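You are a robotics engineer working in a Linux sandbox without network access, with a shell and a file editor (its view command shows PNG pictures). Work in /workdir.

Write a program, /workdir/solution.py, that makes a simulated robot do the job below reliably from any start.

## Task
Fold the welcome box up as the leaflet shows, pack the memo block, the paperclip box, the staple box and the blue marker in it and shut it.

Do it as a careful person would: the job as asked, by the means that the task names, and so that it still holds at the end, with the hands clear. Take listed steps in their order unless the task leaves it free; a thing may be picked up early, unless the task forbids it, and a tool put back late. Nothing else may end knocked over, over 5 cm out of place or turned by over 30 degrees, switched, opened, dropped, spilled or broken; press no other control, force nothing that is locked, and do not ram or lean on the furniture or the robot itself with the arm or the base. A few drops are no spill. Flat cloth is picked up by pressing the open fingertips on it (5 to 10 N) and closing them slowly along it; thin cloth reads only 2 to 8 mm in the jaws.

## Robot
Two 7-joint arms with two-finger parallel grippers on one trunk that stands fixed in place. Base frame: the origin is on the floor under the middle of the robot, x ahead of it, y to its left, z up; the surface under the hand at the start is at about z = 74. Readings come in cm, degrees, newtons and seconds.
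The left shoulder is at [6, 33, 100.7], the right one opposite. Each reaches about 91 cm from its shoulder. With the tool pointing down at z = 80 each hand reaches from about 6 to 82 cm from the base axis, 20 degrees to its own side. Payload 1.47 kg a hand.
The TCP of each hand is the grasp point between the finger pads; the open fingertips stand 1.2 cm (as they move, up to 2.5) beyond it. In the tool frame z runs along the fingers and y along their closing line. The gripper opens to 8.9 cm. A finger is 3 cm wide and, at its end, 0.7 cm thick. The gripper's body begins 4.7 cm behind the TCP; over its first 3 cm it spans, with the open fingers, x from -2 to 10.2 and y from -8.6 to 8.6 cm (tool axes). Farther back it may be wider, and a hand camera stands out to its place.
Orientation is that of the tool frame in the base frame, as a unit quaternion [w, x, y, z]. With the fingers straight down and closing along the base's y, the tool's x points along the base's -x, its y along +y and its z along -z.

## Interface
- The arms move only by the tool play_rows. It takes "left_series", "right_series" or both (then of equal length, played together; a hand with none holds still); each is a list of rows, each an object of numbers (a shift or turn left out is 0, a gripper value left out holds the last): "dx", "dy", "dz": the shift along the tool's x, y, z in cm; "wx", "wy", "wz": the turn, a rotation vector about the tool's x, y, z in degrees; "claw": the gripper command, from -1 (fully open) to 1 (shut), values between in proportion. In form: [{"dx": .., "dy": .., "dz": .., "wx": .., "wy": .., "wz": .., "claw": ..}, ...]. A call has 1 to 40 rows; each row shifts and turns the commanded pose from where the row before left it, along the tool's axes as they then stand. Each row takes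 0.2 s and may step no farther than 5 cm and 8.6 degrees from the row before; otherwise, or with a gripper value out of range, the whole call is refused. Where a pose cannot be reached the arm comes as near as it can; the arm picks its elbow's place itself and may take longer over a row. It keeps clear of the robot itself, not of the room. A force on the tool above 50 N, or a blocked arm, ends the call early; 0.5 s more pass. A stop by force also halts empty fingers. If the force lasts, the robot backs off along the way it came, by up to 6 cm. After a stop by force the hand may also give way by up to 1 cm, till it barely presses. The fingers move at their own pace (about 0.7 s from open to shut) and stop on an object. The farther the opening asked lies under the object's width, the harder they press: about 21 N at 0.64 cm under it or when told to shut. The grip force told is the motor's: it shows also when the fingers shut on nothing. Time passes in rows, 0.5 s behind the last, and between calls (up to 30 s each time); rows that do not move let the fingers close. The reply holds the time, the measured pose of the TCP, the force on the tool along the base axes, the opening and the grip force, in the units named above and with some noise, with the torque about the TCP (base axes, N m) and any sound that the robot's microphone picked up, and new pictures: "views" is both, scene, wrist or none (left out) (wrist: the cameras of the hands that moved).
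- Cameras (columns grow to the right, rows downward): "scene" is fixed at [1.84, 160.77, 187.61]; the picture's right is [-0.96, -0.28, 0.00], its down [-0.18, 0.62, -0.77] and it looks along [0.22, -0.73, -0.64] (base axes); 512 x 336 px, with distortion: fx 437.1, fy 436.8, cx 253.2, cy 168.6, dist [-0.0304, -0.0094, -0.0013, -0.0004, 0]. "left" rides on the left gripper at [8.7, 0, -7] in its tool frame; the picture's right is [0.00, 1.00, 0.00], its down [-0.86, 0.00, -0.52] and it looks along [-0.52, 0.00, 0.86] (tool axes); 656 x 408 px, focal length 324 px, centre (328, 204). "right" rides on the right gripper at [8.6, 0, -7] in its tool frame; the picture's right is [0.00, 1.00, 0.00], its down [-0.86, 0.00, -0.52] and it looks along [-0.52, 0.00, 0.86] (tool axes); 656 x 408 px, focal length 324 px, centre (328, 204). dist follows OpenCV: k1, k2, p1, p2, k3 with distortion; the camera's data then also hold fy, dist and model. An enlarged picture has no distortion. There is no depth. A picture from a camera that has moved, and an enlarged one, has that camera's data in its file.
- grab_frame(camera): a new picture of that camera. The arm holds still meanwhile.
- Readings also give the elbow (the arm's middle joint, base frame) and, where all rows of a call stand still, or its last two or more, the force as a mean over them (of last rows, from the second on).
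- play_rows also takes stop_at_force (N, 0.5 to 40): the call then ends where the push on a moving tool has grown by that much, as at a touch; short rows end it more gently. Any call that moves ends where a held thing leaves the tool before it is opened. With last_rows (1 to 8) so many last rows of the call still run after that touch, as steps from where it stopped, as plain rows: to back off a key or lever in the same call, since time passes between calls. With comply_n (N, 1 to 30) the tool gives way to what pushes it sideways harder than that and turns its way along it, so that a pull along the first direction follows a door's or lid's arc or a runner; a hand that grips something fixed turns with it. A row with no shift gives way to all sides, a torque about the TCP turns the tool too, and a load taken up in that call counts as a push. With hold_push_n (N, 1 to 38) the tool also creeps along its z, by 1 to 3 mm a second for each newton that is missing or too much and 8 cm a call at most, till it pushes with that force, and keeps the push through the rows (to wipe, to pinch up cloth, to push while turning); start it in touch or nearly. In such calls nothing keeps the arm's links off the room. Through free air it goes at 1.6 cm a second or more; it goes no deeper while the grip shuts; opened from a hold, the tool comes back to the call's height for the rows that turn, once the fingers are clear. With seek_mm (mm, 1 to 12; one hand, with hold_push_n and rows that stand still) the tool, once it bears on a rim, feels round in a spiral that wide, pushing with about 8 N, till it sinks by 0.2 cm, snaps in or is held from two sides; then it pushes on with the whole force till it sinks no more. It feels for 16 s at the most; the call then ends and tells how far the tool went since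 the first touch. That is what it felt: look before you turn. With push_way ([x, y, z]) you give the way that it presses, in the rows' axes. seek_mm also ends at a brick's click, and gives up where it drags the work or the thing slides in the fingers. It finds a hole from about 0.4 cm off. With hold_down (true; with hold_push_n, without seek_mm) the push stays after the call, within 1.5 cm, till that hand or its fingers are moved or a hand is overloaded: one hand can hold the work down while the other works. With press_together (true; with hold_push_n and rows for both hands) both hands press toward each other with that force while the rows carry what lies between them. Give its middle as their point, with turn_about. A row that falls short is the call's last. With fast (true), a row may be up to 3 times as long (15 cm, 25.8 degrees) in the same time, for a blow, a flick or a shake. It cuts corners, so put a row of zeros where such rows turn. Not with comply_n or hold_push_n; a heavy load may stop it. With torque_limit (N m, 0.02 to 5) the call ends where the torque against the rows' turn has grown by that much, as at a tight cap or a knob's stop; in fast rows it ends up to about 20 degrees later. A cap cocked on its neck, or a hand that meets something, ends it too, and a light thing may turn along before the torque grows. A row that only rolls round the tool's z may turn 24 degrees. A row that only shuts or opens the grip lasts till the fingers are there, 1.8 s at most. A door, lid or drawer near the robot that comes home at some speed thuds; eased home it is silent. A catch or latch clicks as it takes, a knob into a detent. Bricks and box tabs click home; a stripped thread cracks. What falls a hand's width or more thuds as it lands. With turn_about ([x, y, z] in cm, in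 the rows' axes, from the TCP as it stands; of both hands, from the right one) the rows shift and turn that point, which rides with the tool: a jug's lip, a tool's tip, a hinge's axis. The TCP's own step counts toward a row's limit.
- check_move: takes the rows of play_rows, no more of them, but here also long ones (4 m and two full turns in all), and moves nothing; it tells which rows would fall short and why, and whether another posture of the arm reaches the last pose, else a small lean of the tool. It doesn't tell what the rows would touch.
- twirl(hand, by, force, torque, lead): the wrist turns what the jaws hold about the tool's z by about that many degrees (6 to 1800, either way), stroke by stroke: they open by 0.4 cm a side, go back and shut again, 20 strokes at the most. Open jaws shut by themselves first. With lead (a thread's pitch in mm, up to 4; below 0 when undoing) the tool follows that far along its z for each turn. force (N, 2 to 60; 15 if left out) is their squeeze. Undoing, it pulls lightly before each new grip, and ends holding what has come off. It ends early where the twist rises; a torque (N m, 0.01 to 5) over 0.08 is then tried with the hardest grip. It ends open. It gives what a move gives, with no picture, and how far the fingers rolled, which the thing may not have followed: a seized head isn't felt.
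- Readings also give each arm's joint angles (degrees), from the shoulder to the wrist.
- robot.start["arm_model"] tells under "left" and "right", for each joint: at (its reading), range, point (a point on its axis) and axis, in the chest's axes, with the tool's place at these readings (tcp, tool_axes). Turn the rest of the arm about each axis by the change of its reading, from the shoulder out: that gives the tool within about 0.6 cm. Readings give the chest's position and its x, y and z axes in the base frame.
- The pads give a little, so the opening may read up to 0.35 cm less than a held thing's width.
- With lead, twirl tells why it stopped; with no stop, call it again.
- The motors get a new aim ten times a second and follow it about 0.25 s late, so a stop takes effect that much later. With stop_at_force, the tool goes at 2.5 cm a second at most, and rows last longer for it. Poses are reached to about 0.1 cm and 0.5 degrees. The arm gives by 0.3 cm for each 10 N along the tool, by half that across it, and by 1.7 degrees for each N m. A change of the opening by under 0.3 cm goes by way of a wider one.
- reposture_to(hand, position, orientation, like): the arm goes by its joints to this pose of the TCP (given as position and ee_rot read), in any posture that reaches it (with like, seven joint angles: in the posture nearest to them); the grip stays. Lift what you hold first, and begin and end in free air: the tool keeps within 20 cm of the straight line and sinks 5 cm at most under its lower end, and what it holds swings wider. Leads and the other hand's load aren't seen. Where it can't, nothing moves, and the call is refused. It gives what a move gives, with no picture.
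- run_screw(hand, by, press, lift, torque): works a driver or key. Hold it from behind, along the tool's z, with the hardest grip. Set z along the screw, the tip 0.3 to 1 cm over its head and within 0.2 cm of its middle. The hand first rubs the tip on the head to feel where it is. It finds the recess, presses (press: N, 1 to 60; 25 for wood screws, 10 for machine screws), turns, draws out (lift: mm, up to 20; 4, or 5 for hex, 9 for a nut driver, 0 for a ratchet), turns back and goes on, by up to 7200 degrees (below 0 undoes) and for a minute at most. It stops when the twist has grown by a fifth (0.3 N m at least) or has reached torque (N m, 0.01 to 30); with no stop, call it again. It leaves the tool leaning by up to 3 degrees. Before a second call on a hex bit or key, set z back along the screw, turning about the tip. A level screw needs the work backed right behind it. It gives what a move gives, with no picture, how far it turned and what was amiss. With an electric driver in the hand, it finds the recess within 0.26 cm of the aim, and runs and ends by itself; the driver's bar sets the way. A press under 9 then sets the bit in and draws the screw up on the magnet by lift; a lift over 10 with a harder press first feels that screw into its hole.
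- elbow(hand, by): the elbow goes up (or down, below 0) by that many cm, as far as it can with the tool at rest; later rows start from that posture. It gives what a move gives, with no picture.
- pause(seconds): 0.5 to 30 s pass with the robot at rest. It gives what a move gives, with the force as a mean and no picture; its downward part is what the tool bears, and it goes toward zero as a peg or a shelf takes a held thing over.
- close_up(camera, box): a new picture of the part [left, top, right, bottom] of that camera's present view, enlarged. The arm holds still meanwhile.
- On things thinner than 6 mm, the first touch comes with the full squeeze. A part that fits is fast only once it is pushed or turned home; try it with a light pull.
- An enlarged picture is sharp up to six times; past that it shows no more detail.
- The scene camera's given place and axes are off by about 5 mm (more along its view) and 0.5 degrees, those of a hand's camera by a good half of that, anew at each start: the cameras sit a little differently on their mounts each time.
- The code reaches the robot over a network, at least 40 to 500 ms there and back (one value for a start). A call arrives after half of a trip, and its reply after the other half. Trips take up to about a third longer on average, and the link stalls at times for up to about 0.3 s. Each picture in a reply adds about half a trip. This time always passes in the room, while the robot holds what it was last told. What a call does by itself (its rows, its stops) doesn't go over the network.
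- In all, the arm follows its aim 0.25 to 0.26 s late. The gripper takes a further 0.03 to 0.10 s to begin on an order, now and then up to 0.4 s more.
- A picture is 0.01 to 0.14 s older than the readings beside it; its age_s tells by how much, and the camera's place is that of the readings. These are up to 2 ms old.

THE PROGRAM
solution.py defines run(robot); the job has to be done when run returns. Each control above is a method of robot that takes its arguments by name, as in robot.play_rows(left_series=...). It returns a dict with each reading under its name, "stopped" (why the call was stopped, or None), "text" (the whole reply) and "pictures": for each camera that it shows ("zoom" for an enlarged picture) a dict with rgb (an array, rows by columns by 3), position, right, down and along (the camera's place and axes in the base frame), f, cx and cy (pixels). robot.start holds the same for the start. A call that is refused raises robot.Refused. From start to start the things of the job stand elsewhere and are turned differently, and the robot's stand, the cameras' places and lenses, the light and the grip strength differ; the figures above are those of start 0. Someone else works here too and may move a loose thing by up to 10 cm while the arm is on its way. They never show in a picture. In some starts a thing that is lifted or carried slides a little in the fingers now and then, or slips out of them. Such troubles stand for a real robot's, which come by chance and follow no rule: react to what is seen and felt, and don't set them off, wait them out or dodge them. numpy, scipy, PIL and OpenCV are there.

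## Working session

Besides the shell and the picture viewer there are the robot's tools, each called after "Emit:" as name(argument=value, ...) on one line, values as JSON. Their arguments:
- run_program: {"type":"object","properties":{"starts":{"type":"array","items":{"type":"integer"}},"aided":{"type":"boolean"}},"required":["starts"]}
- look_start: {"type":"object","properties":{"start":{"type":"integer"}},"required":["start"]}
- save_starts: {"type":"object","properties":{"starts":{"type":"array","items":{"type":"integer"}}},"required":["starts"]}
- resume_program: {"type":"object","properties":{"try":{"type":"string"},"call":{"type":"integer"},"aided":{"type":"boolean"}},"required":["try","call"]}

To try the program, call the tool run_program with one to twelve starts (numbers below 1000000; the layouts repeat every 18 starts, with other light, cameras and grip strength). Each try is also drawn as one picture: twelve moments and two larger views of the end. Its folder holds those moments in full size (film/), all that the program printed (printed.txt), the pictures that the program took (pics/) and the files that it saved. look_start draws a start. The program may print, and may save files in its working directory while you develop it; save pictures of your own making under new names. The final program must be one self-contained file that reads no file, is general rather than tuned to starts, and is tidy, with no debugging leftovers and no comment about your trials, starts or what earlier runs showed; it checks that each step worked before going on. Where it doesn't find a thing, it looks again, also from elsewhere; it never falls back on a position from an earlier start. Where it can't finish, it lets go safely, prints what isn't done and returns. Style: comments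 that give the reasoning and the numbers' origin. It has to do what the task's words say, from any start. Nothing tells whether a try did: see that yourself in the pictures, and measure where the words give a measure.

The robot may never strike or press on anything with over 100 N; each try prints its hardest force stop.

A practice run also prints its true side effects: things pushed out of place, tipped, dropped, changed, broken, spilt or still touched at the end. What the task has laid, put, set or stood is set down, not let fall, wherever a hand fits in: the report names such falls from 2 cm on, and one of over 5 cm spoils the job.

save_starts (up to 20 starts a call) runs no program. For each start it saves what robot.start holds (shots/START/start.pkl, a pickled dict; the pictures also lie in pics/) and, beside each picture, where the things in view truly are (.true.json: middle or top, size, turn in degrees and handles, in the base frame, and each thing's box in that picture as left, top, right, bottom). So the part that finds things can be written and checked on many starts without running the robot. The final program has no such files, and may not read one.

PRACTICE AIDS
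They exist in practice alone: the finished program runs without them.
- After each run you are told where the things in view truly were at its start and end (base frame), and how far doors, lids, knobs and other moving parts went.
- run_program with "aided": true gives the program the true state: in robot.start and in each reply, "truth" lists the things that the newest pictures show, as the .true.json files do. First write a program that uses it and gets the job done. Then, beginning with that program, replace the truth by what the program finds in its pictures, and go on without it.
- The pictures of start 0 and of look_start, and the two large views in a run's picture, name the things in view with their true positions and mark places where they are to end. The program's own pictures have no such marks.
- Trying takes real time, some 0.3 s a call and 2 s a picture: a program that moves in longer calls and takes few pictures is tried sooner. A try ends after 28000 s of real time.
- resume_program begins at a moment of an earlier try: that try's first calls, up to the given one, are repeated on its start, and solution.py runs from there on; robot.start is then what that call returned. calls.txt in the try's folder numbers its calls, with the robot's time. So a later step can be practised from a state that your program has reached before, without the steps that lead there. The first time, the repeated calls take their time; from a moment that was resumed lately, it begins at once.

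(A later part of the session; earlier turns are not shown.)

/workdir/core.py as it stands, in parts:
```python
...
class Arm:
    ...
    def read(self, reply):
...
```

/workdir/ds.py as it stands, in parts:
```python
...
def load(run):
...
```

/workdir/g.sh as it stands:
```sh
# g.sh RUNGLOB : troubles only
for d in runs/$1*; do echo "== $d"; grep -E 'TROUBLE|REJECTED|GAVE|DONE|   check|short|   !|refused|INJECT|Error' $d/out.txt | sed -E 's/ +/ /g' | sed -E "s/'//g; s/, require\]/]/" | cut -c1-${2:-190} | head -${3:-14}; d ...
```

```bash
cd /workdir; cat src/job.py
```

```text
# ---------------------------------------------------------------- the job
# A crease keeps only part of a bend, so each is bent well past its angle and held there a while.

SIDES = {-1: "near side", 1: "far side"}    # by the sign of u, which is also the side of the arm that folds it
AS_IT_LIES = np.zeros(1), np.zeros((1, 3))
SIDE_LEAN = 8       # the hand's lean at a side wall; more would bring the wrist up to the other shoulder
SIDE_STANDS = 82    # a wall that leans out farther lifts its ear into the way of the front wall's top
WING_CLEARS = 89    # folded less than 88 degrees, a wing's tip comes down on the side wall


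class Job(Bench):
    def check(self, arm, name, expected, least):
        """Look at a crease that has been let go."""
        self.box.angle[name] = expected
        self.see(arm)
        require(self.box.angle[name] >= least, f"the {name} stands at only {self.box.angle[name]:.0f} degrees")
        self.loose = []

    # ------------------------------------------------------------ walls

    def keep_bent(self, arm, name, seconds):
        """A bent wall pushes back with 1.3 N or more; if it doesn't, the fingers have gone over it and it still lies low."""
        self.rest(seconds)
        if np.linalg.norm(arm.force) < 0.6:
            self.box.angle[name] = 0
            raise Failed(f"the fingers lost the {name}")

    @staticmethod
    def edge_pose(edge, inward, R0, opening):
        """The fingers side by side just off a flat panel's edge, one a little ahead; and their leading corners (tool axes)."""
        x = 1.5 * np.sign(inward @ R0[:, 0])
        y = (opening / 2 + 0.3) * np.sign(np.cross(UP, inward) @ R0[:, 1])
        a, b = vec(x, -y, tip_reach(opening)), vec(x, y, tip_reach(opening))
        R = rot_z(5) @ R0
        return (edge + R0 @ vec(0, -y, 0) - 0.7 * inward - R @ a, R, opening), a, b

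    def pry(self, arm, edge, inward, R0, opening):
        """Get a purchase on a panel that lies flat.

        One finger presses on the cut edge and lifts it 1 cm by friction while the other stays on the
        table; that one then takes the edge over, and the first comes down beside it.
        """
        start, a, b = self.edge_pose(edge, inward, R0, opening)
        R = start[1]
        self.move(arm, raised(start, 4), raised(start, 0.4))
        for _ in range(4):
            self.press(arm, -4 * UP, 5)
            if arm.force[2] > 2.5:
                break
        # Pulling toward the shoulder lifts the hand by 0.02 cm a newton, which would carry it over the card.
        table, lift = arm.pos[2], 0.02 * max(0, 9 * inward @ unit((arm.shoulder - arm.pos) * vec(1, 1, 0)))
        self.move(arm, *[(arm.pos + (0.05 - lift) * UP + 0.4 * inward, R, opening)] * 7, push=9 * inward)
        p, path = vec(*arm.p[:2], table + 0.05), []
        roll = np.degrees(0.98 / (opening + 0.6))
        for pivot, axis, angle, rows in ((b, UP, 0, 1), (b, inward, -roll, 6), (a, UP, -11, 6), (b, inward, roll, 3), (b, UP, 6, 3)):
            for _ in range(rows):
                turn = rot(axis, angle / rows)
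                p, R = p + R @ pivot - turn @ R @ pivot, turn @ R
                path.append((p, R, opening))
        self.move(arm, *path, push=9 * inward)

    def swing_up(self, arm, name, edge, inward, R0, length, opening, force, lean):
        """Raise a wall to 46 degrees, pressing on its edge with `force`; the fingers lean so that it can't slip down.

        Gives its crease, the fingers' leading point (tool axes), and their pose for any angle of the wall.
        """
        def pose(angle, lean, reach=None):
            """At the edge, which lies 0.7 to 1.2 cm up the fingers, or on the wall's outside at `reach` from the crease."""
            out, normal = -cos(angle) * inward + sin(angle) * UP, -sin(angle) * inward - cos(angle) * UP
            R = rot(np.cross(inward, UP), lean) @ R0
            p = crease + (reach or length) * out + CARD / 2 * normal
            if not reach:
                p += np.interp(angle, (35, 60), (0.7, 1.2)) * R[:, 2]
            return p - R @ tip, R, opening
        tip, begun = vec(1.5 * np.sign(inward @ R0[:, 0]), 0, tip_reach(opening)), self.box.angle[name]
        self.loose = borne_by(name) if name in SIDES.values() else [name]
        if length * sin(begun) < 1.2:
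            self.pry(arm, edge, inward, R0, opening)
            crease = vec(*(arm.pos + arm.ori @ tip + length * inward)[:2], TABLE + CARD / 2)
            require(abs((crease - edge) @ inward - length) < 0.9, f"the fingers missed the {name}'s edge")
            angles = np.linspace(np.degrees(0.9 / length), 46, 14)
        else:
            # An earlier go has left the edge in the air.
            crease, angles = edge + length * inward + CARD / 2 * UP, np.r_[[min(begun, 46)] * 3, np.arange(begun, 46, 2.6)]
            p, R, _ = pose(angles[0], lean)
            self.move(arm, (p - inward + 4 * UP, R, opening), (p - inward, R, opening), (p, R, opening))
        if begun < 40:
            ahead = (arm.p - arm.pos) @ inward * inward
            path = [pose(a, np.interp(length * sin(a), (0.9, 1.9), (0, lean))) for a in angles]
            self.move(arm, *[(p + ahead, R, w) for p, R, w in path], push=force * inward)
        return crease, tip, pose

    def side_work(self, arm):
        """A side wall's edge, the way inward from it, the tool's axes there, and poses that span the work."""
        inward, R0 = self.box.axes @ vec(-arm.side, 0, 0), self.tool(90 - 90 * arm.side)
        edge = self.box.at(arm.side * (HALF_U + WALL), 3.5 * arm.side)
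        leaning = pose_for(edge + 1.5 * UP - inward, rot(np.cross(inward, UP), SIDE_LEAN) @ R0, 6.0)
        return edge, inward, R0, [self.edge_pose(edge, inward, R0, 6.0)[0], leaning, pose_for(edge + 7 * inward + 2.5 * UP, R0, 6.0)]

    def fold_sides(self):
        """The near wall comes first if it can be reached, as the far one is close to the leaflet; by it the box can then be moved."""
        while flat := [arm for arm in (self.right, self.left) if self.box.angle[SIDES[arm.side]] < SIDE_STANDS]:
            arm = flat[len(self.shunned) % len(flat)]
            paths = [self.side_work(arm)[3]] if len(flat) == 1 else []
            self.steady(self.other(arm), (-arm.side, -6 * arm.side, 30), paths, 34, (-5 * arm.side, 0, 0))
            self.fold_side(arm, SIDES[arm.side])

    def fold_side(self, arm, name):
        """14 s at 147 degrees leave the wall upright."""
        poses = self.side_work(arm)[3]
        self.go(arm, raised(poses[0], 8), poses)
        edge, inward, R0, _ = self.side_work(arm)
        crease, tip, pose = self.swing_up(arm, name, edge, inward, R0, WALL, 6.0, 9, SIDE_LEAN)
        path = [pose(a, SIDE_LEAN) for a in (54, 61, 68)]
        path += [pose(a, np.interp(a, (75, 100), (SIDE_LEAN, 0)), 3.9) for a in range(75, 146, 7)]
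        self.move(arm, *path, pose(150, 0, 3.9))
        # The arm gives under the wall's push, so the angle is measured and made good.
        for _ in range(2):
            off = arm.pos + arm.ori @ tip - crease
            angle = np.degrees(np.arctan2(off[2], -off @ inward)) + 2.2
            self.shift(arm, 1.5 * (pose(147, 0, 3.9)[0] - pose(angle, 0, 3.9)[0]))
        self.keep_bent(arm, name, 14)
        out = crease - 2.0 * inward + 4 * UP - R0 @ tip, R0, 6.0
        self.move(arm, *[pose(a, 0, 3.9) for a in (135, 120, 105, 90)], out, raised(out, 7))
        # The ears lag behind as the wall rises, and stay bent back.
        self.box.angle.update(dict.fromkeys(borne_by(name), -22))
        self.check(arm, name, 88, SIDE_STANDS)

    # ------------------------------------------------------------ ears

    def ear_pose(self, su, sv, ease, u, v, opening):
        """The leading corner of the inner finger's pad, from the ear's crease (outward is positive).

        The hand leans outward along the wall; `ease` (0 to 1) sets it upright where the arm is cramped.
        """
        lean = 25 - 23 * ease
        R = self.tool(-90 * sv, -lean * sv, 7 * ease)
        point = self.box.at(su * (HALF_U + 0.2 + u), sv * (EAR_V + v), 2.55 + 1.5 * sin(lean))
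        return pose_for(point, R, opening, x=-1.5, finger=np.sign(-su * self.box.axes[:, 0] @ R[:, 1]))

    def fold_ears(self, arm):
        """The left arm folds the back ears, the right arm those in front."""
        sv, end = arm.side, "back" if arm is self.left else "front"
        paths = [[self.ear_pose(su, sv, 0.7 * (su < 0 < sv), *at) for at in ((5.2, 3.5, 0), (-2.5, -3, 7))] for su in (-1, 1)]
        if arm is self.right:
            paths += [self.front_poses(), self.roll_poses()]
        self.steady(self.other(arm), (0, -3 * sv, 22), paths, 22)
        for su, name in ((1, f"far {end} ear"), (-1, f"near {end} ear")):
            if self.box.angle[name] < 75:
                self.fold_ear(arm, name, su, sv)

    def fold_ear(self, arm, name, su, sv):
        """One finger sweeps the ear round; then the jaws squeeze it against its wall, which so takes no load."""
        def corner(*at):
            return self.ear_pose(su, sv, ease, *at)

        def pose(angle, opening):
            thick = np.interp(angle, (60, 90), (0.9, 0))
            return corner(-4.0 * sin(angle) + 0.15 * cos(angle) + thick, 4.0 * cos(angle) + 0.15 * sin(angle), opening)
        wide, tight = 7.0, 1.75
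        ease = min((0, 0.35, 0.7, 1), key=lambda e: e + arm.rehearse([self.ear_pose(su, sv, e, 5.2, 3.5, 0)], *AS_IT_LIES)[0][0])
        self.go(arm, raised(corner(5.2, 3.5, 0), 7), [corner(5.2, 3.5, 0), pose(70, wide), pose(140, wide)])
        self.loose = [name]
        self.move(arm, raised(corner(5.2, 3.5, 0), 4), corner(5.2, 3.5, 0),
                  *[pose(a, np.interp(a, (0, 50), (0, wide))) for a in range(0, 141, 10)])
        self.move(arm, *[corner(0.15 - tight, -4.0, tight)] * 4, step=0.5)
        self.rest(2)
        self.grip(arm, wide)
        # The ear springs back past the finger; a push outward sets it square.
        self.move(arm, corner(-0.25 - wide, -4.0, wide), *[corner(1.0 - wide, -4.0, wide)] * 2, step=0.7)
        self.shift(arm, 7 * UP)
        self.check(arm, name, 90, 75)

    # ------------------------------------------------------------ front wall

    def front_poses(self):
        box = self.box
        return [self.edge_pose(box.at(0, -INNER_END), box.axes[:, 1], self.tool(90), 4.5)[0],
                pose_for(box.at(0, -9, 3), self.tool(90, 16), 4.5)]

    def inner_finger(self, v, z, lean, opening):
        """The jaws across the front wall, with the tip of the inner finger's pad at (v, z)."""
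        R = self.tool(180, lean)
        return pose_for(self.box.at(0, v, z), R, opening, finger=np.sign(self.box.axes[:, 1] @ R[:, 1]))

    def upright_pose(self, wall):
        """The inner finger behind the front wall's 10.5 cm strip while that stands at this angle."""
        return self.inner_finger(-HALF_V - 10.5 * cos(wall) - 0.8, 10.5 * sin(wall) - 1.35, np.interp(wall, (50, 85), (15, 40)), 6.5)

    def roll_pose(self, angle):
        """The inner finger on the inner wall, bent over by this angle; from 90 degrees on the outer one backs the front wall."""
        top, lean = min(angle, 90), np.interp(angle, (0, 20, 40, 60, 90, 165), (50, 56, 50, 38, 22, 0))
        hinge = vec(-HALF_V + 0.7 * sin(top), 5.2 + 0.7 * cos(top))
        along, normal = vec(sin(angle), cos(angle)), vec(-cos(angle), sin(angle))
        v, z = hinge + 3.5 * along + 0.15 * normal
        if angle + lean < 90:
            # Here it is the finger's back, 0.7 cm from its pad, that touches.
            v, z = vec(v, z) + 0.7 * (along - vec(cos(lean), sin(lean)))
        return self.inner_finger(v, z, lean, 6.5 if angle < 70 else (v + 9.3) / cos(lean) + np.interp(angle, (90, 135), (0.7, 0)))

    def roll_poses(self):
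        return [self.upright_pose(30), *map(self.roll_pose, (0, 20, 60, 150)), self.inner_finger(-6.3, CARD, 0, 3)]

    def fold_front(self):
        box, arm = self.box, self.right
        self.steady(self.left, (0, 3, 22), [self.front_poses(), self.roll_poses()] if not self.held else [], 30, (0, 5, 0))
        if box.angle["front wall"] < 30:
            self.raise_front()
        self.go(arm, raised(self.upright_pose(30), 9), self.roll_poses())
        require(box.angle["front wall"] >= 30, "the front wall hasn't stayed up")
        self.roll_front()
        self.latch_front()
        # The front wall now clamps the ears, and they hold the side walls square.
        self.locked = {"front wall": 90, "wall top": 93, "inner wall": 87, **dict.fromkeys(
            ("near side", "far side", "near front ear", "far front ear"), 90)}

    def raise_front(self):
        """Bring the front wall up against the ears; it springs back to about 47 degrees."""
        box, arm = self.box, self.right
        self.go(arm, raised(self.front_poses()[0], 8), self.front_poses())
        inward = box.axes[:, 1]
        pose = self.swing_up(arm, "front wall", box.at(0, -INNER_END), inward, self.tool(90), 10.5, 4.5, 3.5, 16)[2]
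        self.move(arm, *[pose(a, 16) for a in (50, 55, 60, 65, 70)], *[pose(a, 16, 8.5) for a in (76, 82, 88, 94)])
        self.keep_bent(arm, "front wall", 5)
        self.shift(arm, -10 * inward, step=1.5)
        self.shift(arm, 6 * UP)
        box.angle["front wall"] = 47

    def roll_front(self):
        """Set the wall upright and roll its upper part over the ears, down into the box."""
        box, arm = self.box, self.right
        self.loose = borne_by("front wall")
        if box.angle["wall top"] > 15:
            # An earlier go has left a hook that leans outward, and lower than the straight strip.
            p, R, opening = self.roll_pose(60)
            self.move(arm, (p - 9 * box.axes[:, 1], R, opening), step=2)
            self.move(arm, *map(self.roll_pose, (60, 75, 90)), step=0.4, turn=3)
        else:
            self.move(arm, self.upright_pose(30))
            self.move(arm, *map(self.upright_pose, range(35, 86, 5)), self.roll_pose(0), step=1)
            self.move(arm, *map(self.roll_pose, (10, 20, 30, 40, 50, 60, 75, 90)), step=0.4, turn=3)
        # This is what the strip would spring back to if it were let go before it is latched.
        box.angle.update({"front wall": 52, "wall top": 45, "inner wall": 15})
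        self.move(arm, *map(self.roll_pose, (105, 120, 135, 150)), step=0.3, turn=2)

    def latch_front(self):
        """Pinch the two layers together, then press on the rim till both tabs click into their slots."""
        def jaws(width, z=0.45):
            return self.inner_finger(-9.3 + width, z, 0, width)
        arm, R = self.right, self.tool(180)
        self.move(arm, jaws(3.1, 1.2), jaws(3.1), step=0.3, turn=3)
        self.move(arm, *[jaws(width) for width in (2.6, 2.2, 1.8, 1.4, 1.0) for _ in range(3)])
        self.pinch(arm, "inner wall")
        rim = vec(*arm.pos[:2], TABLE + RIM)
        self.grip(arm, 2.5)
        self.move(arm, pose_for(rim + UP, R, 2.5), *[pose_for(rim + UP, R, 0)] * 3)
< truncated lines 259-366 >
... backed(squeeze(50), 5), squeeze(50), step=2)
        self.move(arm, *map(squeeze, np.linspace(50, 163, 13)[1:]), squeeze(163), step=0.4)
        self.rest(8)
        self.move(arm, *map(squeeze, range(150, 74, -15)), step=0.5)
        self.move(arm, backed(squeeze(75), 7), step=2)
        self.leave(arm)
        self.loose = ["back wall", name]
        self.check(arm, name, 98, WING_CLEARS)

    def fold_flap(self):
        """8 s at 128 degrees leave 75; the rest is done as the flap is tucked in."""
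        def pose(fold, opening=0.0):
            return self.flap_pose(box.angle["back wall"], box.angle["lid"], fold, opening)

        def poses():
            return [backed(pose(begun, 7.5), 8), pose(begun, 7.5), pose(60), pose(128)]
        box, arm = self.box, self.left
        begun = box.angle["flap"]
        if begun >= 65:
            return
        self.steady(self.right, ON_RIM, [poses()], 20)
        self.go(arm, poses()[0], poses()[1:])
        self.loose = ["flap"]
        self.move(arm, pose(begun, 7.5), step=2)
        self.pinch(arm, "flap")
        self.move(arm, *map(pose, np.linspace(begun, 128, 33)))
        self.rest(8)
        self.move(arm, *map(pose, range(128, 74, -4)))
        self.grip(arm, 4)
        self.move(arm, backed(arm.pose, 6))
        self.leave(arm)
        self.check(arm, "flap", 75, 65)

    # ------------------------------------------------------------ packing

    def grasp_pose(self, item, centre, yaw, opening):
        """Upright on a thing; shut, the fingertips are 0.25 cm above the tray's floor.

        The camera is on the side away from the shoulder, where the last joint has room both ways.
        """
        ways = [rot_z(yaw + 90 * item.across + side) @ DOWN for side in (-90, 90)]
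        R = max(ways, key=lambda R: R[:, 0] @ rot_z(-45) @ (centre - self.right.shoulder))
        return pose_for(centre + 0.65 * UP, R, item.span)[0], R, opening

    def place_pose(self, item):
        return self.grasp_pose(item, self.box.at(*item.spot[:2]), self.box.yaw + item.spot[2], 0)

    def in_place(self, item):
        """Whether a thing lies in the box, clear of where the wings (from u = 8.5) and the flap (from v = -7.4) come down."""
        u, v, _ = self.box.local(item.edges(None)[0]).T
        return abs(u).max() < 8.3 and -7.2 < v.min() and v.max() < HALF_V

    def ready_to_pack(self, items):
        self.bring(self.right, [self.place_pose(item) for item in items])
        self.leave(self.right)
        self.see(self.right)
        for item in items:
            self.find(item)
        self.amid = np.mean([item.centre for item in items], 0)

    def find(self, item):
        """Look for a thing from where the hand is, then all round from over the tray's side and over the box."""
        def seen():
            return item.find(self.look(arm), (tray + self.box.centre) / 2, np.linalg.norm(tray - self.box.centre) / 2 + 25)
        # The tray stands 35 to 50 cm from the blank's base, beyond its front end.
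        arm, tray = self.right, self.home.at(0, -45)
        if seen():
            return
        for point, roll in product((self.home.at(0, -32, 31), self.box.at(0, -6, 31)), (0, 120, -120)):
            if not self.aloft(arm):
                self.move(arm, arm.upright_at(arm.handy(point)))
            self.reposture(arm, arm.handy(point), roll)
            if seen():
                return
        raise Failed(f"the {item.name} is nowhere to be seen")

    def hover_over(self, item):
        """Stand over a thing and see it from there; gives the pose to grasp it in."""
        # The hand lands within 0.4 cm of its aim; less room is only tried where a neighbour may be close.
        arm, room = self.right, 1.3 if item.troubles < 3 else 0.7
        for _ in range(3):
            centre, yaw = item.centre, item.yaw
            p, R, opening = grasp = self.grasp_pose(item, centre, yaw, item.span + room)
            via = arm.handy(p + 28 * UP)
            self.move(arm, arm.upright_at(via))
            self.travel(arm, via, raised(grasp, 8), [grasp])
            require(item.find(self.look(arm), centre, 14), f"the {item.name} isn't where it was")
            turn = wrap(2 * (item.yaw - yaw)) / 2
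            if np.linalg.norm(item.centre - centre) < 2 and abs(turn) < 20:
                return p + item.centre - centre, rot_z(turn) @ R, opening
        raise Failed(f"the pictures of the {item.name} disagree")

    def pick(self, item, p, R, opening):
        """Shut the jaws on a thing and on nothing else.

        A finger may land on the tray's rim (1.4 cm high), or pinch that too, which adds 0.3 cm to the
        width. Then the open hand, just above the rim, sweeps the thing 2 cm toward the others.
        """
        arm, inward = self.right, R[:, 1] * np.sign(R[:, 1] @ (self.amid - p))
        self.move(arm, (p + 6 * UP, R, opening))
        for again in (False, True):
            if again:
                sweep = pose_for(vec(*p[:2], TABLE + 1.65), R, opening)[0]
                self.move(arm, (sweep, R, opening), (sweep + 2 * inward, R, opening), step=0.3)
            if self.move(arm, (p + 2 * again * inward, R, opening), step=0.4, stop_at_force=4):
                # Fingers that shut all the way on nothing would reach down to the tray and drag it.
                self.grip(arm, item.span - 0.8)
                require(arm.width > item.span - 0.5, f"the fingers missed the {item.name}")
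                if arm.width < item.span + 0.15:
                    self.grip(arm, 0)
                    return
                self.grip(arm, opening)
            require(arm.pos[2] < p[2] + 0.95, f"a finger has landed on the {item.name} or on a neighbour")
        raise Failed(f"the {item.name} can't be gripped where it lies")

    def swing(self, arm, place):
        """The way to above a place in the box: low, but over the walls, and first away from the leaflet.

        The hand turns the way that keeps the last joint off its end.
        """
        def roll(p, R):
            return wrap(heading(R) + 180 - arm.bearing(p))
        turn = roll(*place[:2]) - roll(arm.p, arm.R) + arm.bearing(place[0]) - arm.bearing(arm.p)
        way, u, path = place[0] - arm.p, self.box.axes[:, 0], []
        early = min(0, way @ u) * u
        for s in np.linspace(0, 1, 21):
            p = arm.p + min(1, s / 0.15) * early + s * (way - early)
            # Half the box and half the marker come to 16.6 cm.
            p[2] = place[0][2] + (6.5 if abs(self.box.local(p)[:2]).max() < 18.5 else 3)
            path.append((p, rot_z(s * turn) @ arm.R, place[2]))
        return path

    def pack(self, item):
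        def bear(*path):
            arrived = self.move(arm, *path, step=2, carrying=True)
            require(arrived and arm.width > item.span - 0.5, f"the {item.name} slipped from the fingers")
        arm = self.right
        self.find(item)
        if self.in_place(item):
            return
        grasp = self.hover_over(item)
        if self.in_place(item):
            return
        self.pick(item, *grasp)
        bear(*self.swing(arm, self.place_pose(item)))
        # The box is loose and may have been moved meanwhile.
        self.follow([self.look(self.left)])
        place = self.place_pose(item)
        bear(raised(place, 6.5), raised(place, 2.5))
        # The thing may have slid in the fingers, so it is set down by feel.
        self.move(arm, raised(place, -0.3), step=0.15, stop_at_force=3, carrying=True)
        self.grip(arm, item.span + 0.8)
        self.shift(arm, 10 * UP)
        require(item.find(self.look(arm), self.box.centre, 14) and self.in_place(item), f"the {item.name} doesn't lie in its place")

    def pack_all(self, items):
        """Pack what isn't in the box. A thing that gave trouble twice comes last, as a neighbour may be in its way."""
        for item in sorted(items, key=lambda item: item.troubles // 2):
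            item.troubles += 1
            self.pack(item)
            item.troubles -= 1

    # ------------------------------------------------------------ shutting

    def push_pose(self, wall, lid, r=2.3, off=0.0):
        """The shut fingers on the lid's outside, r from its hinge; their slant keeps the hand off the table and the lid."""
        F, t = self.box.posed({"back wall": wall, "lid": lid}).frame("lid")
        slant = np.interp(wall + lid, (40, 62, 118, 180), (25, 40, 60, 105))
        R = self.tool(180, wall + lid - slant - 90)
        return pose_for(t + F @ vec(0, LID_START + r, -off - 0.65 * abs(cos(slant))), R, 0)

    def tuck_pose(self, lid, flap):
        """One fingertip on the lid and one on the flap, either side of their crease."""
        box = self.box.posed({"back wall": 87, "lid": lid, "flap": flap})
        (F, t), (G, s) = box.frame("lid"), box.frame("flap")
        upper, lower = t + F @ vec(0, LID_END - 2.6, 0), s + G @ vec(0, LID_END + 2.2, 0)
        x, y = box.axes[:, 0], unit(upper - lower)
        return pose_for((upper + lower) / 2, np.c_[x, -y, -np.cross(x, y)], np.linalg.norm(upper - lower))

    def shut(self, items):
        box, arm = self.box, self.right
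        if box.angle["back wall"] < 60:
            for s in (1, -1):
                self.fold_wing(s, ON_RIM)
            stages = self.reach_under_lid()
            try:
                self.push_lid(stages)
                self.tuck()
            except Failed as trouble:
                self.let_go(trouble)
        else:
            self.go(arm, self.lid_pose(11), [self.lid_pose(5.5)])
            self.move(arm, self.lid_pose(5.5), step=0.4, stop_at_force=15)
        self.lift(arm)
        for each in self.arms:
            self.leave(each)
        # An open box has all the edges of a shut one, but its contents show. The lid's green band may pass for one thing.
        view = self.look(arm)
        if sum(item.find(view, box.centre, 10) for item in items) > 1:
            box.angle.update({"back wall": 42, "lid": 14})
            self.loose = ["lid", "far wing", "near wing"]
        else:
            box.angle.update({"back wall": 88, "lid": 91, "flap": 88})
            self.loose = ["lid"]
        self.see(arm)
        require(box.angle["back wall"] + box.angle["lid"] >= 175, "the lid isn't down")

    def reach_under_lid(self):
        """Bring the left hand under the lid's far end. Gives the stages of the push: back wall, lid and r."""
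        def start():
            return min(box.angle["back wall"], 40), min(box.angle["lid"], 0), 15.5

        def poses():
            return [backed(self.push_pose(*start(), 2), 7), self.push_pose(50, 12), self.push_pose(88, 28), self.push_pose(89, 86)]
        box, arm = self.box, self.left
        self.steady(self.right, ON_RIM, [poses()], 20)
        self.go(arm, raised(poses()[0], 12), poses())
        self.move(arm, poses()[0], self.push_pose(*start(), 2), step=2)
        # The lid's angle runs ahead by about 10 degrees, as the finger gives.
        return [start(), (47, 17, 15.5), (52, 12, 2.3), (88, 28, 2.3), (89, 42, 2.3), (89, 52, 2.3), (89, 60, 2.3)]

    def push_lid(self, stages):
        """The left hand lifts the lid by its far end, slides down to its hinge, and pushes it over to 140 degrees in all."""
        for before, after in pairwise(stages):
            path = [self.push_pose(*stage) for stage in np.linspace(before, after, 7)[1:]]
            self.move(self.left, *path, step=0.4 if before[2] < 3 else 1, turn=4)
            # The creases push back with up to 8 N; a wing that lands on a wall, with 15.
            require(np.linalg.norm(self.left.force) < 12, "the lid has jammed")

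    def lid_pose(self, z):
        """The right hand's inner finger on the lid near its front edge."""
        R = self.tool(180, 12)
        return pose_for(self.box.at(0, -5.6, z), R, 6, finger=np.sign(R[2, 1]))

    def tuck(self):
        """The right hand bends the flap in behind the front wall while both hands bring the lid down."""
        left, right, front = self.left, self.right, -self.box.axes[:, 1]
        start, off = self.tuck_pose(57, 70), backed(right.pose, 3)
        self.held = None
        self.move(right, off, (off[0] + 5 * front + 3 * UP, self.tool(180, 30), start[2]),
                  (backed(start, 5)[0] + 5 * front, self.tool(180, 15), start[2]), backed(start, 4))
        self.move(right, start, *[self.tuck_pose(62, flap) for flap in (80, 90, 100, 110, 118)], step=0.4)
        for lid in (68, 74, 79, 82.5):
            self.move(left, self.push_pose(89, lid + 3), step=0.4, turn=3)
            self.move(right, self.tuck_pose(lid, 118), step=0.4, turn=3)
            require(np.linalg.norm(right.force) < 15, "the flap has jammed")
        # The flap's edge is behind the rim now, and the finger in front of it makes way.
        self.move(right, self.lid_pose(7.9), step=0.4, turn=3)
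        self.move(left, self.push_pose(90, 92), step=0.4, turn=3)
        self.move(right, self.lid_pose(5.4), step=0.4)
        # Held shut a while, the creases lose enough of their spring for the flap to keep the lid down.
        self.rest(12)
        self.shift(left, 5 * UP, step=1)
        self.shift(right, 5 * UP, step=1)

    # ------------------------------------------------------------ the whole

    def attempt(self, step, *arguments):
        """Do a step, in up to eight goes. Before a new go both hands draw back and the box is looked for anew."""
        self.shunned = []
        for go in range(8):
            try:
                if go and self.home:
                    self.survey(14, 30)
                step(*arguments)
                self.loose = []
                return True
            except (Failed, self.robot.Refused) as trouble:
                if isinstance(trouble, OutOfReach):
                    self.shunned.append(self.box.posed())
                self.let_go(trouble)
        return False

    def plan(self):
        """The leaflet's steps in their order. Checking only acts on what has been shifted since it was packed."""
        items = packing_list()
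        return [("find the blank", self.calibrate), ("fold the side walls", self.fold_sides),
                ("fold the back ears", self.fold_ears, self.left), ("fold the front ears", self.fold_ears, self.right),
                ("fold the front wall", self.fold_front), ("raise the back wall", self.raise_back),
                ("fold the far wing", self.fold_wing, 1), ("fold the near wing", self.fold_wing, -1),
                ("fold the flap", self.fold_flap), ("set the box for packing", self.ready_to_pack, items),
                ("pack the four things", self.pack_all, items), ("check them", self.pack_all, items), ("shut the box", self.shut, items)]


def run(robot):
    job = Job(robot)
    plan = job.plan()
    for i, (_, *step) in enumerate(plan):
        if not job.attempt(*step):
            print("Not done: " + "; ".join(title for title, *_ in plan[i:]) + ".")
            return
    print("The box is folded, packed and shut.")
```

```bash
cd /workdir; cat > t28.py <<'E'
# collect calibration pictures and estimated mounts of earlier runs
import pickle, numpy as np, glob, sys
G={}; exec(open('core.py').read(),G)
View,Box,search,fit,support,refine=[G[k] for k in 'View Box search fit support refine'.split()]
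out=[]
for d in sorted(glob.glob('runs/06[1-4]_*')):
    try: log=pickle.load(open(d+'/log.pkl','rb'))
    except Exception as e: continue
    gr=[e for e in log if e['name']=='grab_frame'][:6]
    if '70018' in d: continue
    t=[t for t in gr[0]['r']['truth'] if t['name']=='welcome box'][0]
    pics=[(e['kw']['camera'],e['r']['pictures'][e['kw']['camera']]) for e in gr]
    m={'left':np.zeros(6),'right':np.zeros(6)}
    vs=[View(p,m[c]) for c,p in pics]
    b=Box((*t['centre'][:2],74),t['yaw'])
    refine(vs,b,{},(2,5),[m['left'],m['right']],(8,6,5,4,3,3,2,2,1.5,1.5,1.5))
    print(d,[c[0] for c,_ in pics],m['left'].round(2),m['right'].round(2),round(min(support([v],b)[1] for v in vs),2))
    out.append((d,pics,m,b.centre,b.yaw))
pickle.dump(out,open('cal.pkl','wb'))
M=np.array([m[k] for _,_,m,_,_ in out for k in m]); print(M.std(0).round(2),abs(M).max(0).round(2))
E
OMP_NUM_THREADS=1 python3 t28.py | cut -c1-200; sed -n 255,370p src/job.py
```

```text
runs/061_start44 ['l', 'r', 'r', 'r', 'l', 'l'] [ 0.2  -0.01  0.13 -0.02  0.16 -0.05] [-0.01 -0.15 -0.11  0.06 -0.23  0.06] 0.93
runs/061_start58 ['l', 'r', 'r', 'r', 'l', 'l'] [-0.36 -0.08 -0.23 -0.2  -0.05 -0.02] [0.02 0.04 0.23 0.2  0.14 0.12] 0.92
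runs/061_start66 ['l', 'r', 'r', 'r', 'l', 'l'] [-0.09  0.09 -0.1  -0.08 -0.06  0.06] [-0.03 -0.01  0.48  0.22 -0.11  0.13] 0.93
runs/061_start93 ['l', 'r', 'r', 'r', 'l', 'l'] [-0.15  0.29  0.02 -0.14 -0.08  0.3 ] [-0.28  0.18  0.29 -0.22 -0.24  0.2 ] 0.95
runs/061_start95 ['l', 'r', 'r', 'r', 'l', 'l'] [-0.21  0.02 -0.69 -0.31 -0.1  -0.25] [ 0.1   0.11  0.33 -0.23  0.13 -0.2 ] 0.9
runs/061_start97 ['l', 'r', 'r', 'r', 'l', 'l'] [-0.16  0.09  0.57  0.01 -0.    0.11] [-0.08 -0.13  0.59  0.11 -0.17  0.26] 0.95
runs/061_start98 ['l', 'r', 'r', 'r', 'l', 'l'] [ 0.2   0.3   0.15 -0.12  0.29 -0.08] [-0.28  0.07  0.32  0.12 -0.11  0.1 ] 0.94
runs/061_start99 ['l', 'r', 'r', 'r', 'l', 'l'] [-0.01 -0.12  0.04 -0.18  0.06 -0.14] [-0.04  0.21 -0.13 -0.27 -0.05 -0.08] 0.93
runs/062_start101 ['l', 'r', 'r', 'r', 'l', 'l'] [-0.29 -0.23 -0.    0.34 -0.08 -0.04] [ 0.1   0.05 -0.07  0.05 -0.35  0.14] 0.92
runs/062_start103 ['l', 'r', 'r', 'r', 'l', 'l'] [ 0.11 -0.02  0.26  0.04  0.14  0.03] [-0.06  0.19 -0.07  0.04 -0.11 -0.17] 0.93
runs/062_start104 ['l', 'r', 'r', 'r', 'l', 'l'] [-0.11  0.07 -0.05  0.02  0.07 -0.24] [-0.22 -0.05 -0.35  0.14 -0.18  0.05] 0.91
runs/062_start105 ['l', 'r', 'r', 'r', 'l', 'l'] [ 0.05  0.3  -0.08 -0.18 -0.07  0.43] [-0.15 -0.4  -0.22  0.   -0.1   0.06] 0.85
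runs/062_start107 ['l', 'r', 'r', 'r', 'l', 'l'] [-0.08  0.41 -0.52 -0.16 -0.2   0.24] [ 0.11 -0.15 -0.05  0.17  0.05 -0.34] 0.93
runs/062_start108 ['l', 'r', 'r', 'r', 'l', 'l'] [ 0.09 -0.21  0.05  0.26 -0.04 -0.09] [ 0.16 -0.38 -0.1   0.29 -0.03 -0.  ] 0.9
runs/062_start109 ['l', 'r', 'r', 'r', 'l', 'l'] [-0.15 -0.04 -0.24  0.09 -0.02  0.2 ] [-0.21  0.05 -0.2  -0.12 -0.06  0.17] 0.94
runs/062_start110 ['l', 'r', 'r', 'r', 'l', 'l'] [-0.15 -0.11  0.45  0.1   0.15 -0.28] [-0.08 -0.05 -0.03  0.2  -0.03 -0.19] 0.93
runs/062_start114 ['l', 'r', 'r', 'r', 'l', 'l'] [ 0.23  0.13 -0.14 -0.29  0.05  0.2 ] [-0.06 -0.04  0.18 -0.01  0.16 -0.27] 0.95
runs/062_start116 ['l', 'r', 'r', 'r', 'l', 'l'] [ 0.22  0.06 -0.32 -0.    0.21 -0.03] [ 0.28  0.13  0.18  0.25  0.1  -0.25] 0.9
runs/064_start70012 ['l', 'r', 'r', 'r', 'l', 'l'] [ 0.11 -0.01  0.35 -0.05  0.18  0.05] [ 0.09 -0.14 -0.18 -0.33  0.26 -0.32] 0.92
runs/064_start70013 ['l', 'r', 'r', 'r', 'l', 'l'] [-0.1  -0.03 -0.55 -0.33 -0.03 -0.26] [ 0.05  0.03 -0.21  0.13 -0.07 -0.13] 0.92
runs/064_start70014 ['l', 'r', 'r', 'r', 'l', 'l'] [-0.2   0.04 -0.02  0.18 -0.39  0.1 ] [ 0.12 -0.04 -0.24 -0.06  0.05 -0.08] 0.95
runs/064_start70015 ['l', 'r', 'r', 'r', 'l', 'l'] [-0.07  0.56  0.21  0.25  0.11  0.14] [ 0.02 -0.13  0.03 -0.12 -0.08  0.06] 0.96
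runs/064_start70016 ['l', 'r', 'r', 'r', 'l', 'l'] [-0.03 -0.05 -0.68  0.02  0.1  -0.2 ] [ 0.09 -0.09  0.04 -0.03  0.03 -0.14] 0.9
runs/064_start70017 ['l', 'r', 'r', 'r', 'l', 'l'] [-0.03  0.02 -0.11  0.06 -0.21  0.07] [ 0.25 -0.2   0.27 -0.14  0.01  0.27] 0.87
runs/064_start70019 ['l', 'r', 'r', 'r', 'l', 'l'] [-0.09 -0.01  0.76  0.05  0.02  0.07] [-0.22 -0.28 -0.02  0.04 -0.26  0.06] 0.92
runs/064_start70020 ['l', 'r', 'r', 'r', 'l', 'l'] [-0.08 -0.2   0.02  0.    0.17 -0.16] [ 0.03 -0.19  0.18 -0.12  0.16  0.01] 0.89
runs/064_start70021 ['l', 'r', 'r', 'r', 'l', 'l'] [0.18 0.18 0.36 0.13 0.23 0.04] [ 0.15 -0.07  0.11  0.37 -0.15  0.12] 0.94
[0.15 0.18 0.3  0.17 0.15 0.18] [0.36 0.56 0.76 0.37 0.39 0.43]
        self.pinch(arm, "inner wall")
        rim = vec(*arm.pos[:2], TABLE + RIM)
        self.grip(arm, 2.5)
        self.move(arm, pose_for(rim + UP, R, 2.5), *[pose_for(rim + UP, R, 0)] * 3)
        for u in (0, -5.3, 5.3):
            # The press in the middle also levels the wall's top, which the flap needs to bind against.
            if u == 0 or self.heard.count("click") < 2:
                self.move(arm, *[pose_for(rim + self.box.axes @ vec(u, 0, z), R, 0) for z in (1, 0.4)])
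                self.press(arm, -36 * UP, 12)
                self.shift(arm, 2.5 * UP)
        require("click" in self.heard, "the tabs haven't clicked home")

    # ------------------------------------------------------------ back wall, wings and flap

    def flap_pose(self, wall, lid, flap, opening=0.0):
        """The fingers across the flap from its free edge, with their tips 1.8 cm from its crease."""
        F, t = self.box.posed({"back wall": wall, "lid": lid, "flap": flap}).frame("flap")
        R = F @ np.c_[(1, 0, 0), (0, 0, 1), (0, -1, 0)]
        return pose_for(t + F @ vec(0, LID_END + 1.8, CARD / 2), R, CARD)[:2] + (opening,)

    def take_flap(self):
        """The right hand tips the box by its front wall, which lifts the flap off the table for the left hand to take."""
        def grasp():
            return pose_for(box.at(0, -8.8, 0.7), self.tool(180), 1)[:2] + (4,)

        def tipped(pose):
            edge, tilt = box.at(0, -HALF_V - CARD / 2), rot(box.axes[:, 0], 12)
            return edge + tilt @ (pose[0] - edge), tilt @ pose[1], pose[2]

        def at_flap():
            # The back wall and the lid each sag by 2 degrees. The hand comes 18 degrees steeper, to clear the table.
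            return tipped(self.flap_pose(wall - 2, -2, 18, 6.0))
        box, arm, holder, wall = self.box, self.left, self.right, self.box.angle["back wall"]
        self.leave(arm)
        self.hop(holder, grasp())
        self.move(holder, raised(grasp(), 6), grasp())
        self.pinch(holder, "front wall")
        path = [backed(self.flap_pose(8, 0, 18), 7), *[self.flap_pose(a, 14, 0) for a in (4, 45, 88)]]
        self.carry(holder, self.best_place(holder, [holder.pose, self.hold_pose(holder, *IN_MIDDLE)], [path]))
        self.go(arm, raised(backed(at_flap(), 7), 6), [backed(at_flap(), 6), at_flap(), self.flap_pose(45, 14, 0)])
        level = holder.pose
        require(self.move(holder, tipped(level), turn=2, carrying=True), "the box slipped from the fingers")
        self.move(arm, backed(at_flap(), 6))
        self.move(arm, at_flap(), step=2)
        self.grip(arm, 2)
        self.move(holder, level, turn=2)
        self.grip(holder, 4)
        self.move(arm, self.flap_pose(wall + 4, 20, 4, 2.0), step=1)
        self.pinch(arm, "flap")

    def raise_back(self):
        """Pull the lid up by its flap, keeping it taut so that the bend goes into the back wall's crease and not the lid's."""
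        box, arm, holder = self.box, self.left, self.right
        if box.angle["back wall"] >= 25:
            return
        self.take_flap()
        self.loose = ["back wall"]
        # The box hangs by its flap now, so no picture is fitted until it is pressed flat again.
        pose = self.hold_pose(holder, *IN_MIDDLE)
        self.leave(holder)
        self.travel(holder, self.station(holder), raised(pose, 8), [pose])
        self.hold(holder, IN_MIDDLE, 30)
        for low, high in pairwise(np.linspace(box.angle["back wall"] + 4, 88, 4)):
            first = self.flap_pose(low, 14, 0)
            slack = (first[0] - arm.p) @ first[1][:, 2]
            path = [backed(self.flap_pose(a, 14, 0), slack) for a in np.linspace(low, high, 13)]
            require(self.move(arm, *path, push=-8 * arm.R[:, 2], carrying=True), "the flap slipped from the fingers")
        self.rest(8)
        self.move(arm, *[self.flap_pose(wall, lid, 0) for wall, lid in np.linspace((86, 12), (54, 4), 10)])
        self.grip(arm, 5)
        self.move(arm, backed(arm.pose, 6))
        self.leave(arm)
        box.angle["lid"] = -1.1
        self.check(arm, "back wall", 37, 25)

    @staticmethod
    def on_panel(box, name, s, slant, point, opening, finger=0):
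        """The fingers along a panel, pointing at the lid's hinge and slanting toward its middle from side s."""
        F, t = box.frame(name)
        z, x = vec(-s * sin(slant), -cos(slant), 0), vec(-s * cos(slant), sin(slant), 0)
        R = F @ np.c_[x, np.cross(z, x), z]
        return pose_for(t + F @ point, R, opening, x=1.5, finger=finger * np.sign(R[:, 1] @ F[:, 2]))

    def fold_wing(self, s, spot=IN_MIDDLE):
        """Twist the wing up between the fingers; then, as the hand has no room for more, squeeze it onto the lid."""
        def twist(fold, opening=0.0):
            return self.on_panel(box.posed({name: fold}), name, s, 22, vec(s * (WING_U + 2.2), 28.4, CARD / 2), CARD)[:2] + (opening,)

        def squeeze(fold):
            """One finger on the wing's outside, r from its crease; at the end the other backs the lid."""
            r = np.interp(fold, (75, 125), (2.7, 3.4))
            inward, depth = -r * cos(fold) - 0.15 * sin(fold), r * sin(fold) - 0.15 * cos(fold)
            opening = depth + np.interp(fold, (100, 135, 163), (2.5, 0.25, -0.25))
            return self.on_panel(box, "lid", s, 33, vec(s * (WING_U - inward), 28.3, CARD / 2 + depth), opening, finger=1)

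        def poses():
            return [backed(twist(begun, 7.5), 9), twist(begun, 7.5), twist(60), twist(125), twist(60), squeeze(50), squeeze(163)]
        box, arm, name = self.box, self.left, "far wing" if s > 0 else "near wing"
        begun = box.angle[name]
        if begun >= WING_CLEARS:
            return
        self.steady(self.right, spot, [poses()], 30 if spot is IN_MIDDLE else 20)
        self.go(arm, poses()[0], poses()[1:])
        self.loose = [name]
        self.move(arm, backed(twist(begun, 7.5), 8), twist(begun, 7.5), step=2)
        self.pinch(arm, name)
        self.move(arm, *map(twist, np.arange(begun, 127, 5)))
        self.rest(2)
        self.move(arm, *map(twist, range(125, 69, -5)))
        self.grip(arm, 2.5)
        self.move(arm, backed(twist(70, 2.5), 5), step=1.5)
        self.move(arm, backed(squeeze(50), 5), squeeze(50), step=2)
        self.move(arm, *map(squeeze, np.linspace(50, 163, 13)[1:]), squeeze(163), step=0.4)
        self.rest(8)
        self.move(arm, *map(squeeze, range(150, 74, -15)), step=0.5)
        self.move(arm, backed(squeeze(75), 7), step=2)
```

```bash
cd /workdir; sh g.sh 064 160 12 | grep -v "nowhere" | cut -c1-170 | head -50
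```

```text
== runs/064_start70012
DONE 531 1567
== runs/064_start70013
TROUBLE 435 a finger has landed on the paperclip box or on a neighbour | [pack_all, pack, pick]
DONE 557 1685
== runs/064_start70014
DONE 543 1595
== runs/064_start70015
DONE 534 1630
== runs/064_start70016
DONE 549 1564
== runs/064_start70017
DONE 532 1572
== runs/064_start70018
6 survey<calibrate 543:0.95/649:0.36 err[ 0.41 -0.09] 0.0 REJECTED
10 survey<calibrate 572:0.37/776:0.26 err[ 0.8 -23.98] 2.3 REJECTED
14 survey<calibrate 611:0.80/720:0.59 err[-0.05 -0.09] -1.3 REJECTED
18 survey<calibrate 541:0.96/684:0.39 err[ 0.44 -0.13] 0.0 REJECTED
24 survey<calibrate 543:0.96/671:0.39 err[ 0.42 -0.1 ] -0.1 REJECTED
28 survey<calibrate 574:0.38/771:0.25 err[ 0.92 -24.17] 3.2 REJECTED
32 survey<calibrate 613:0.76/722:0.60 err[-0.07 -0.07] -1.4 REJECTED
36 survey<calibrate 541:0.96/699:0.39 err[ 0.42 -0.11] -0.1 REJECTED
42 survey<calibrate 543:0.96/670:0.37 err[ 0.4 -0.12] 0.0 REJECTED
46 survey<calibrate 574:0.38/801:0.27 err[ 0.93 -24.27] 3.4 REJECTED
== runs/064_start70019
TROUBLE 430 the fingers missed the paperclip box | [pack_all, pack, pick]
DONE 549 1582
== runs/064_start70020
DONE 519 1436
== runs/064_start70021
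TROUBLE 425 the fingers missed the paperclip box | [pack_all, pack, pick]
DONE 545 1510
```

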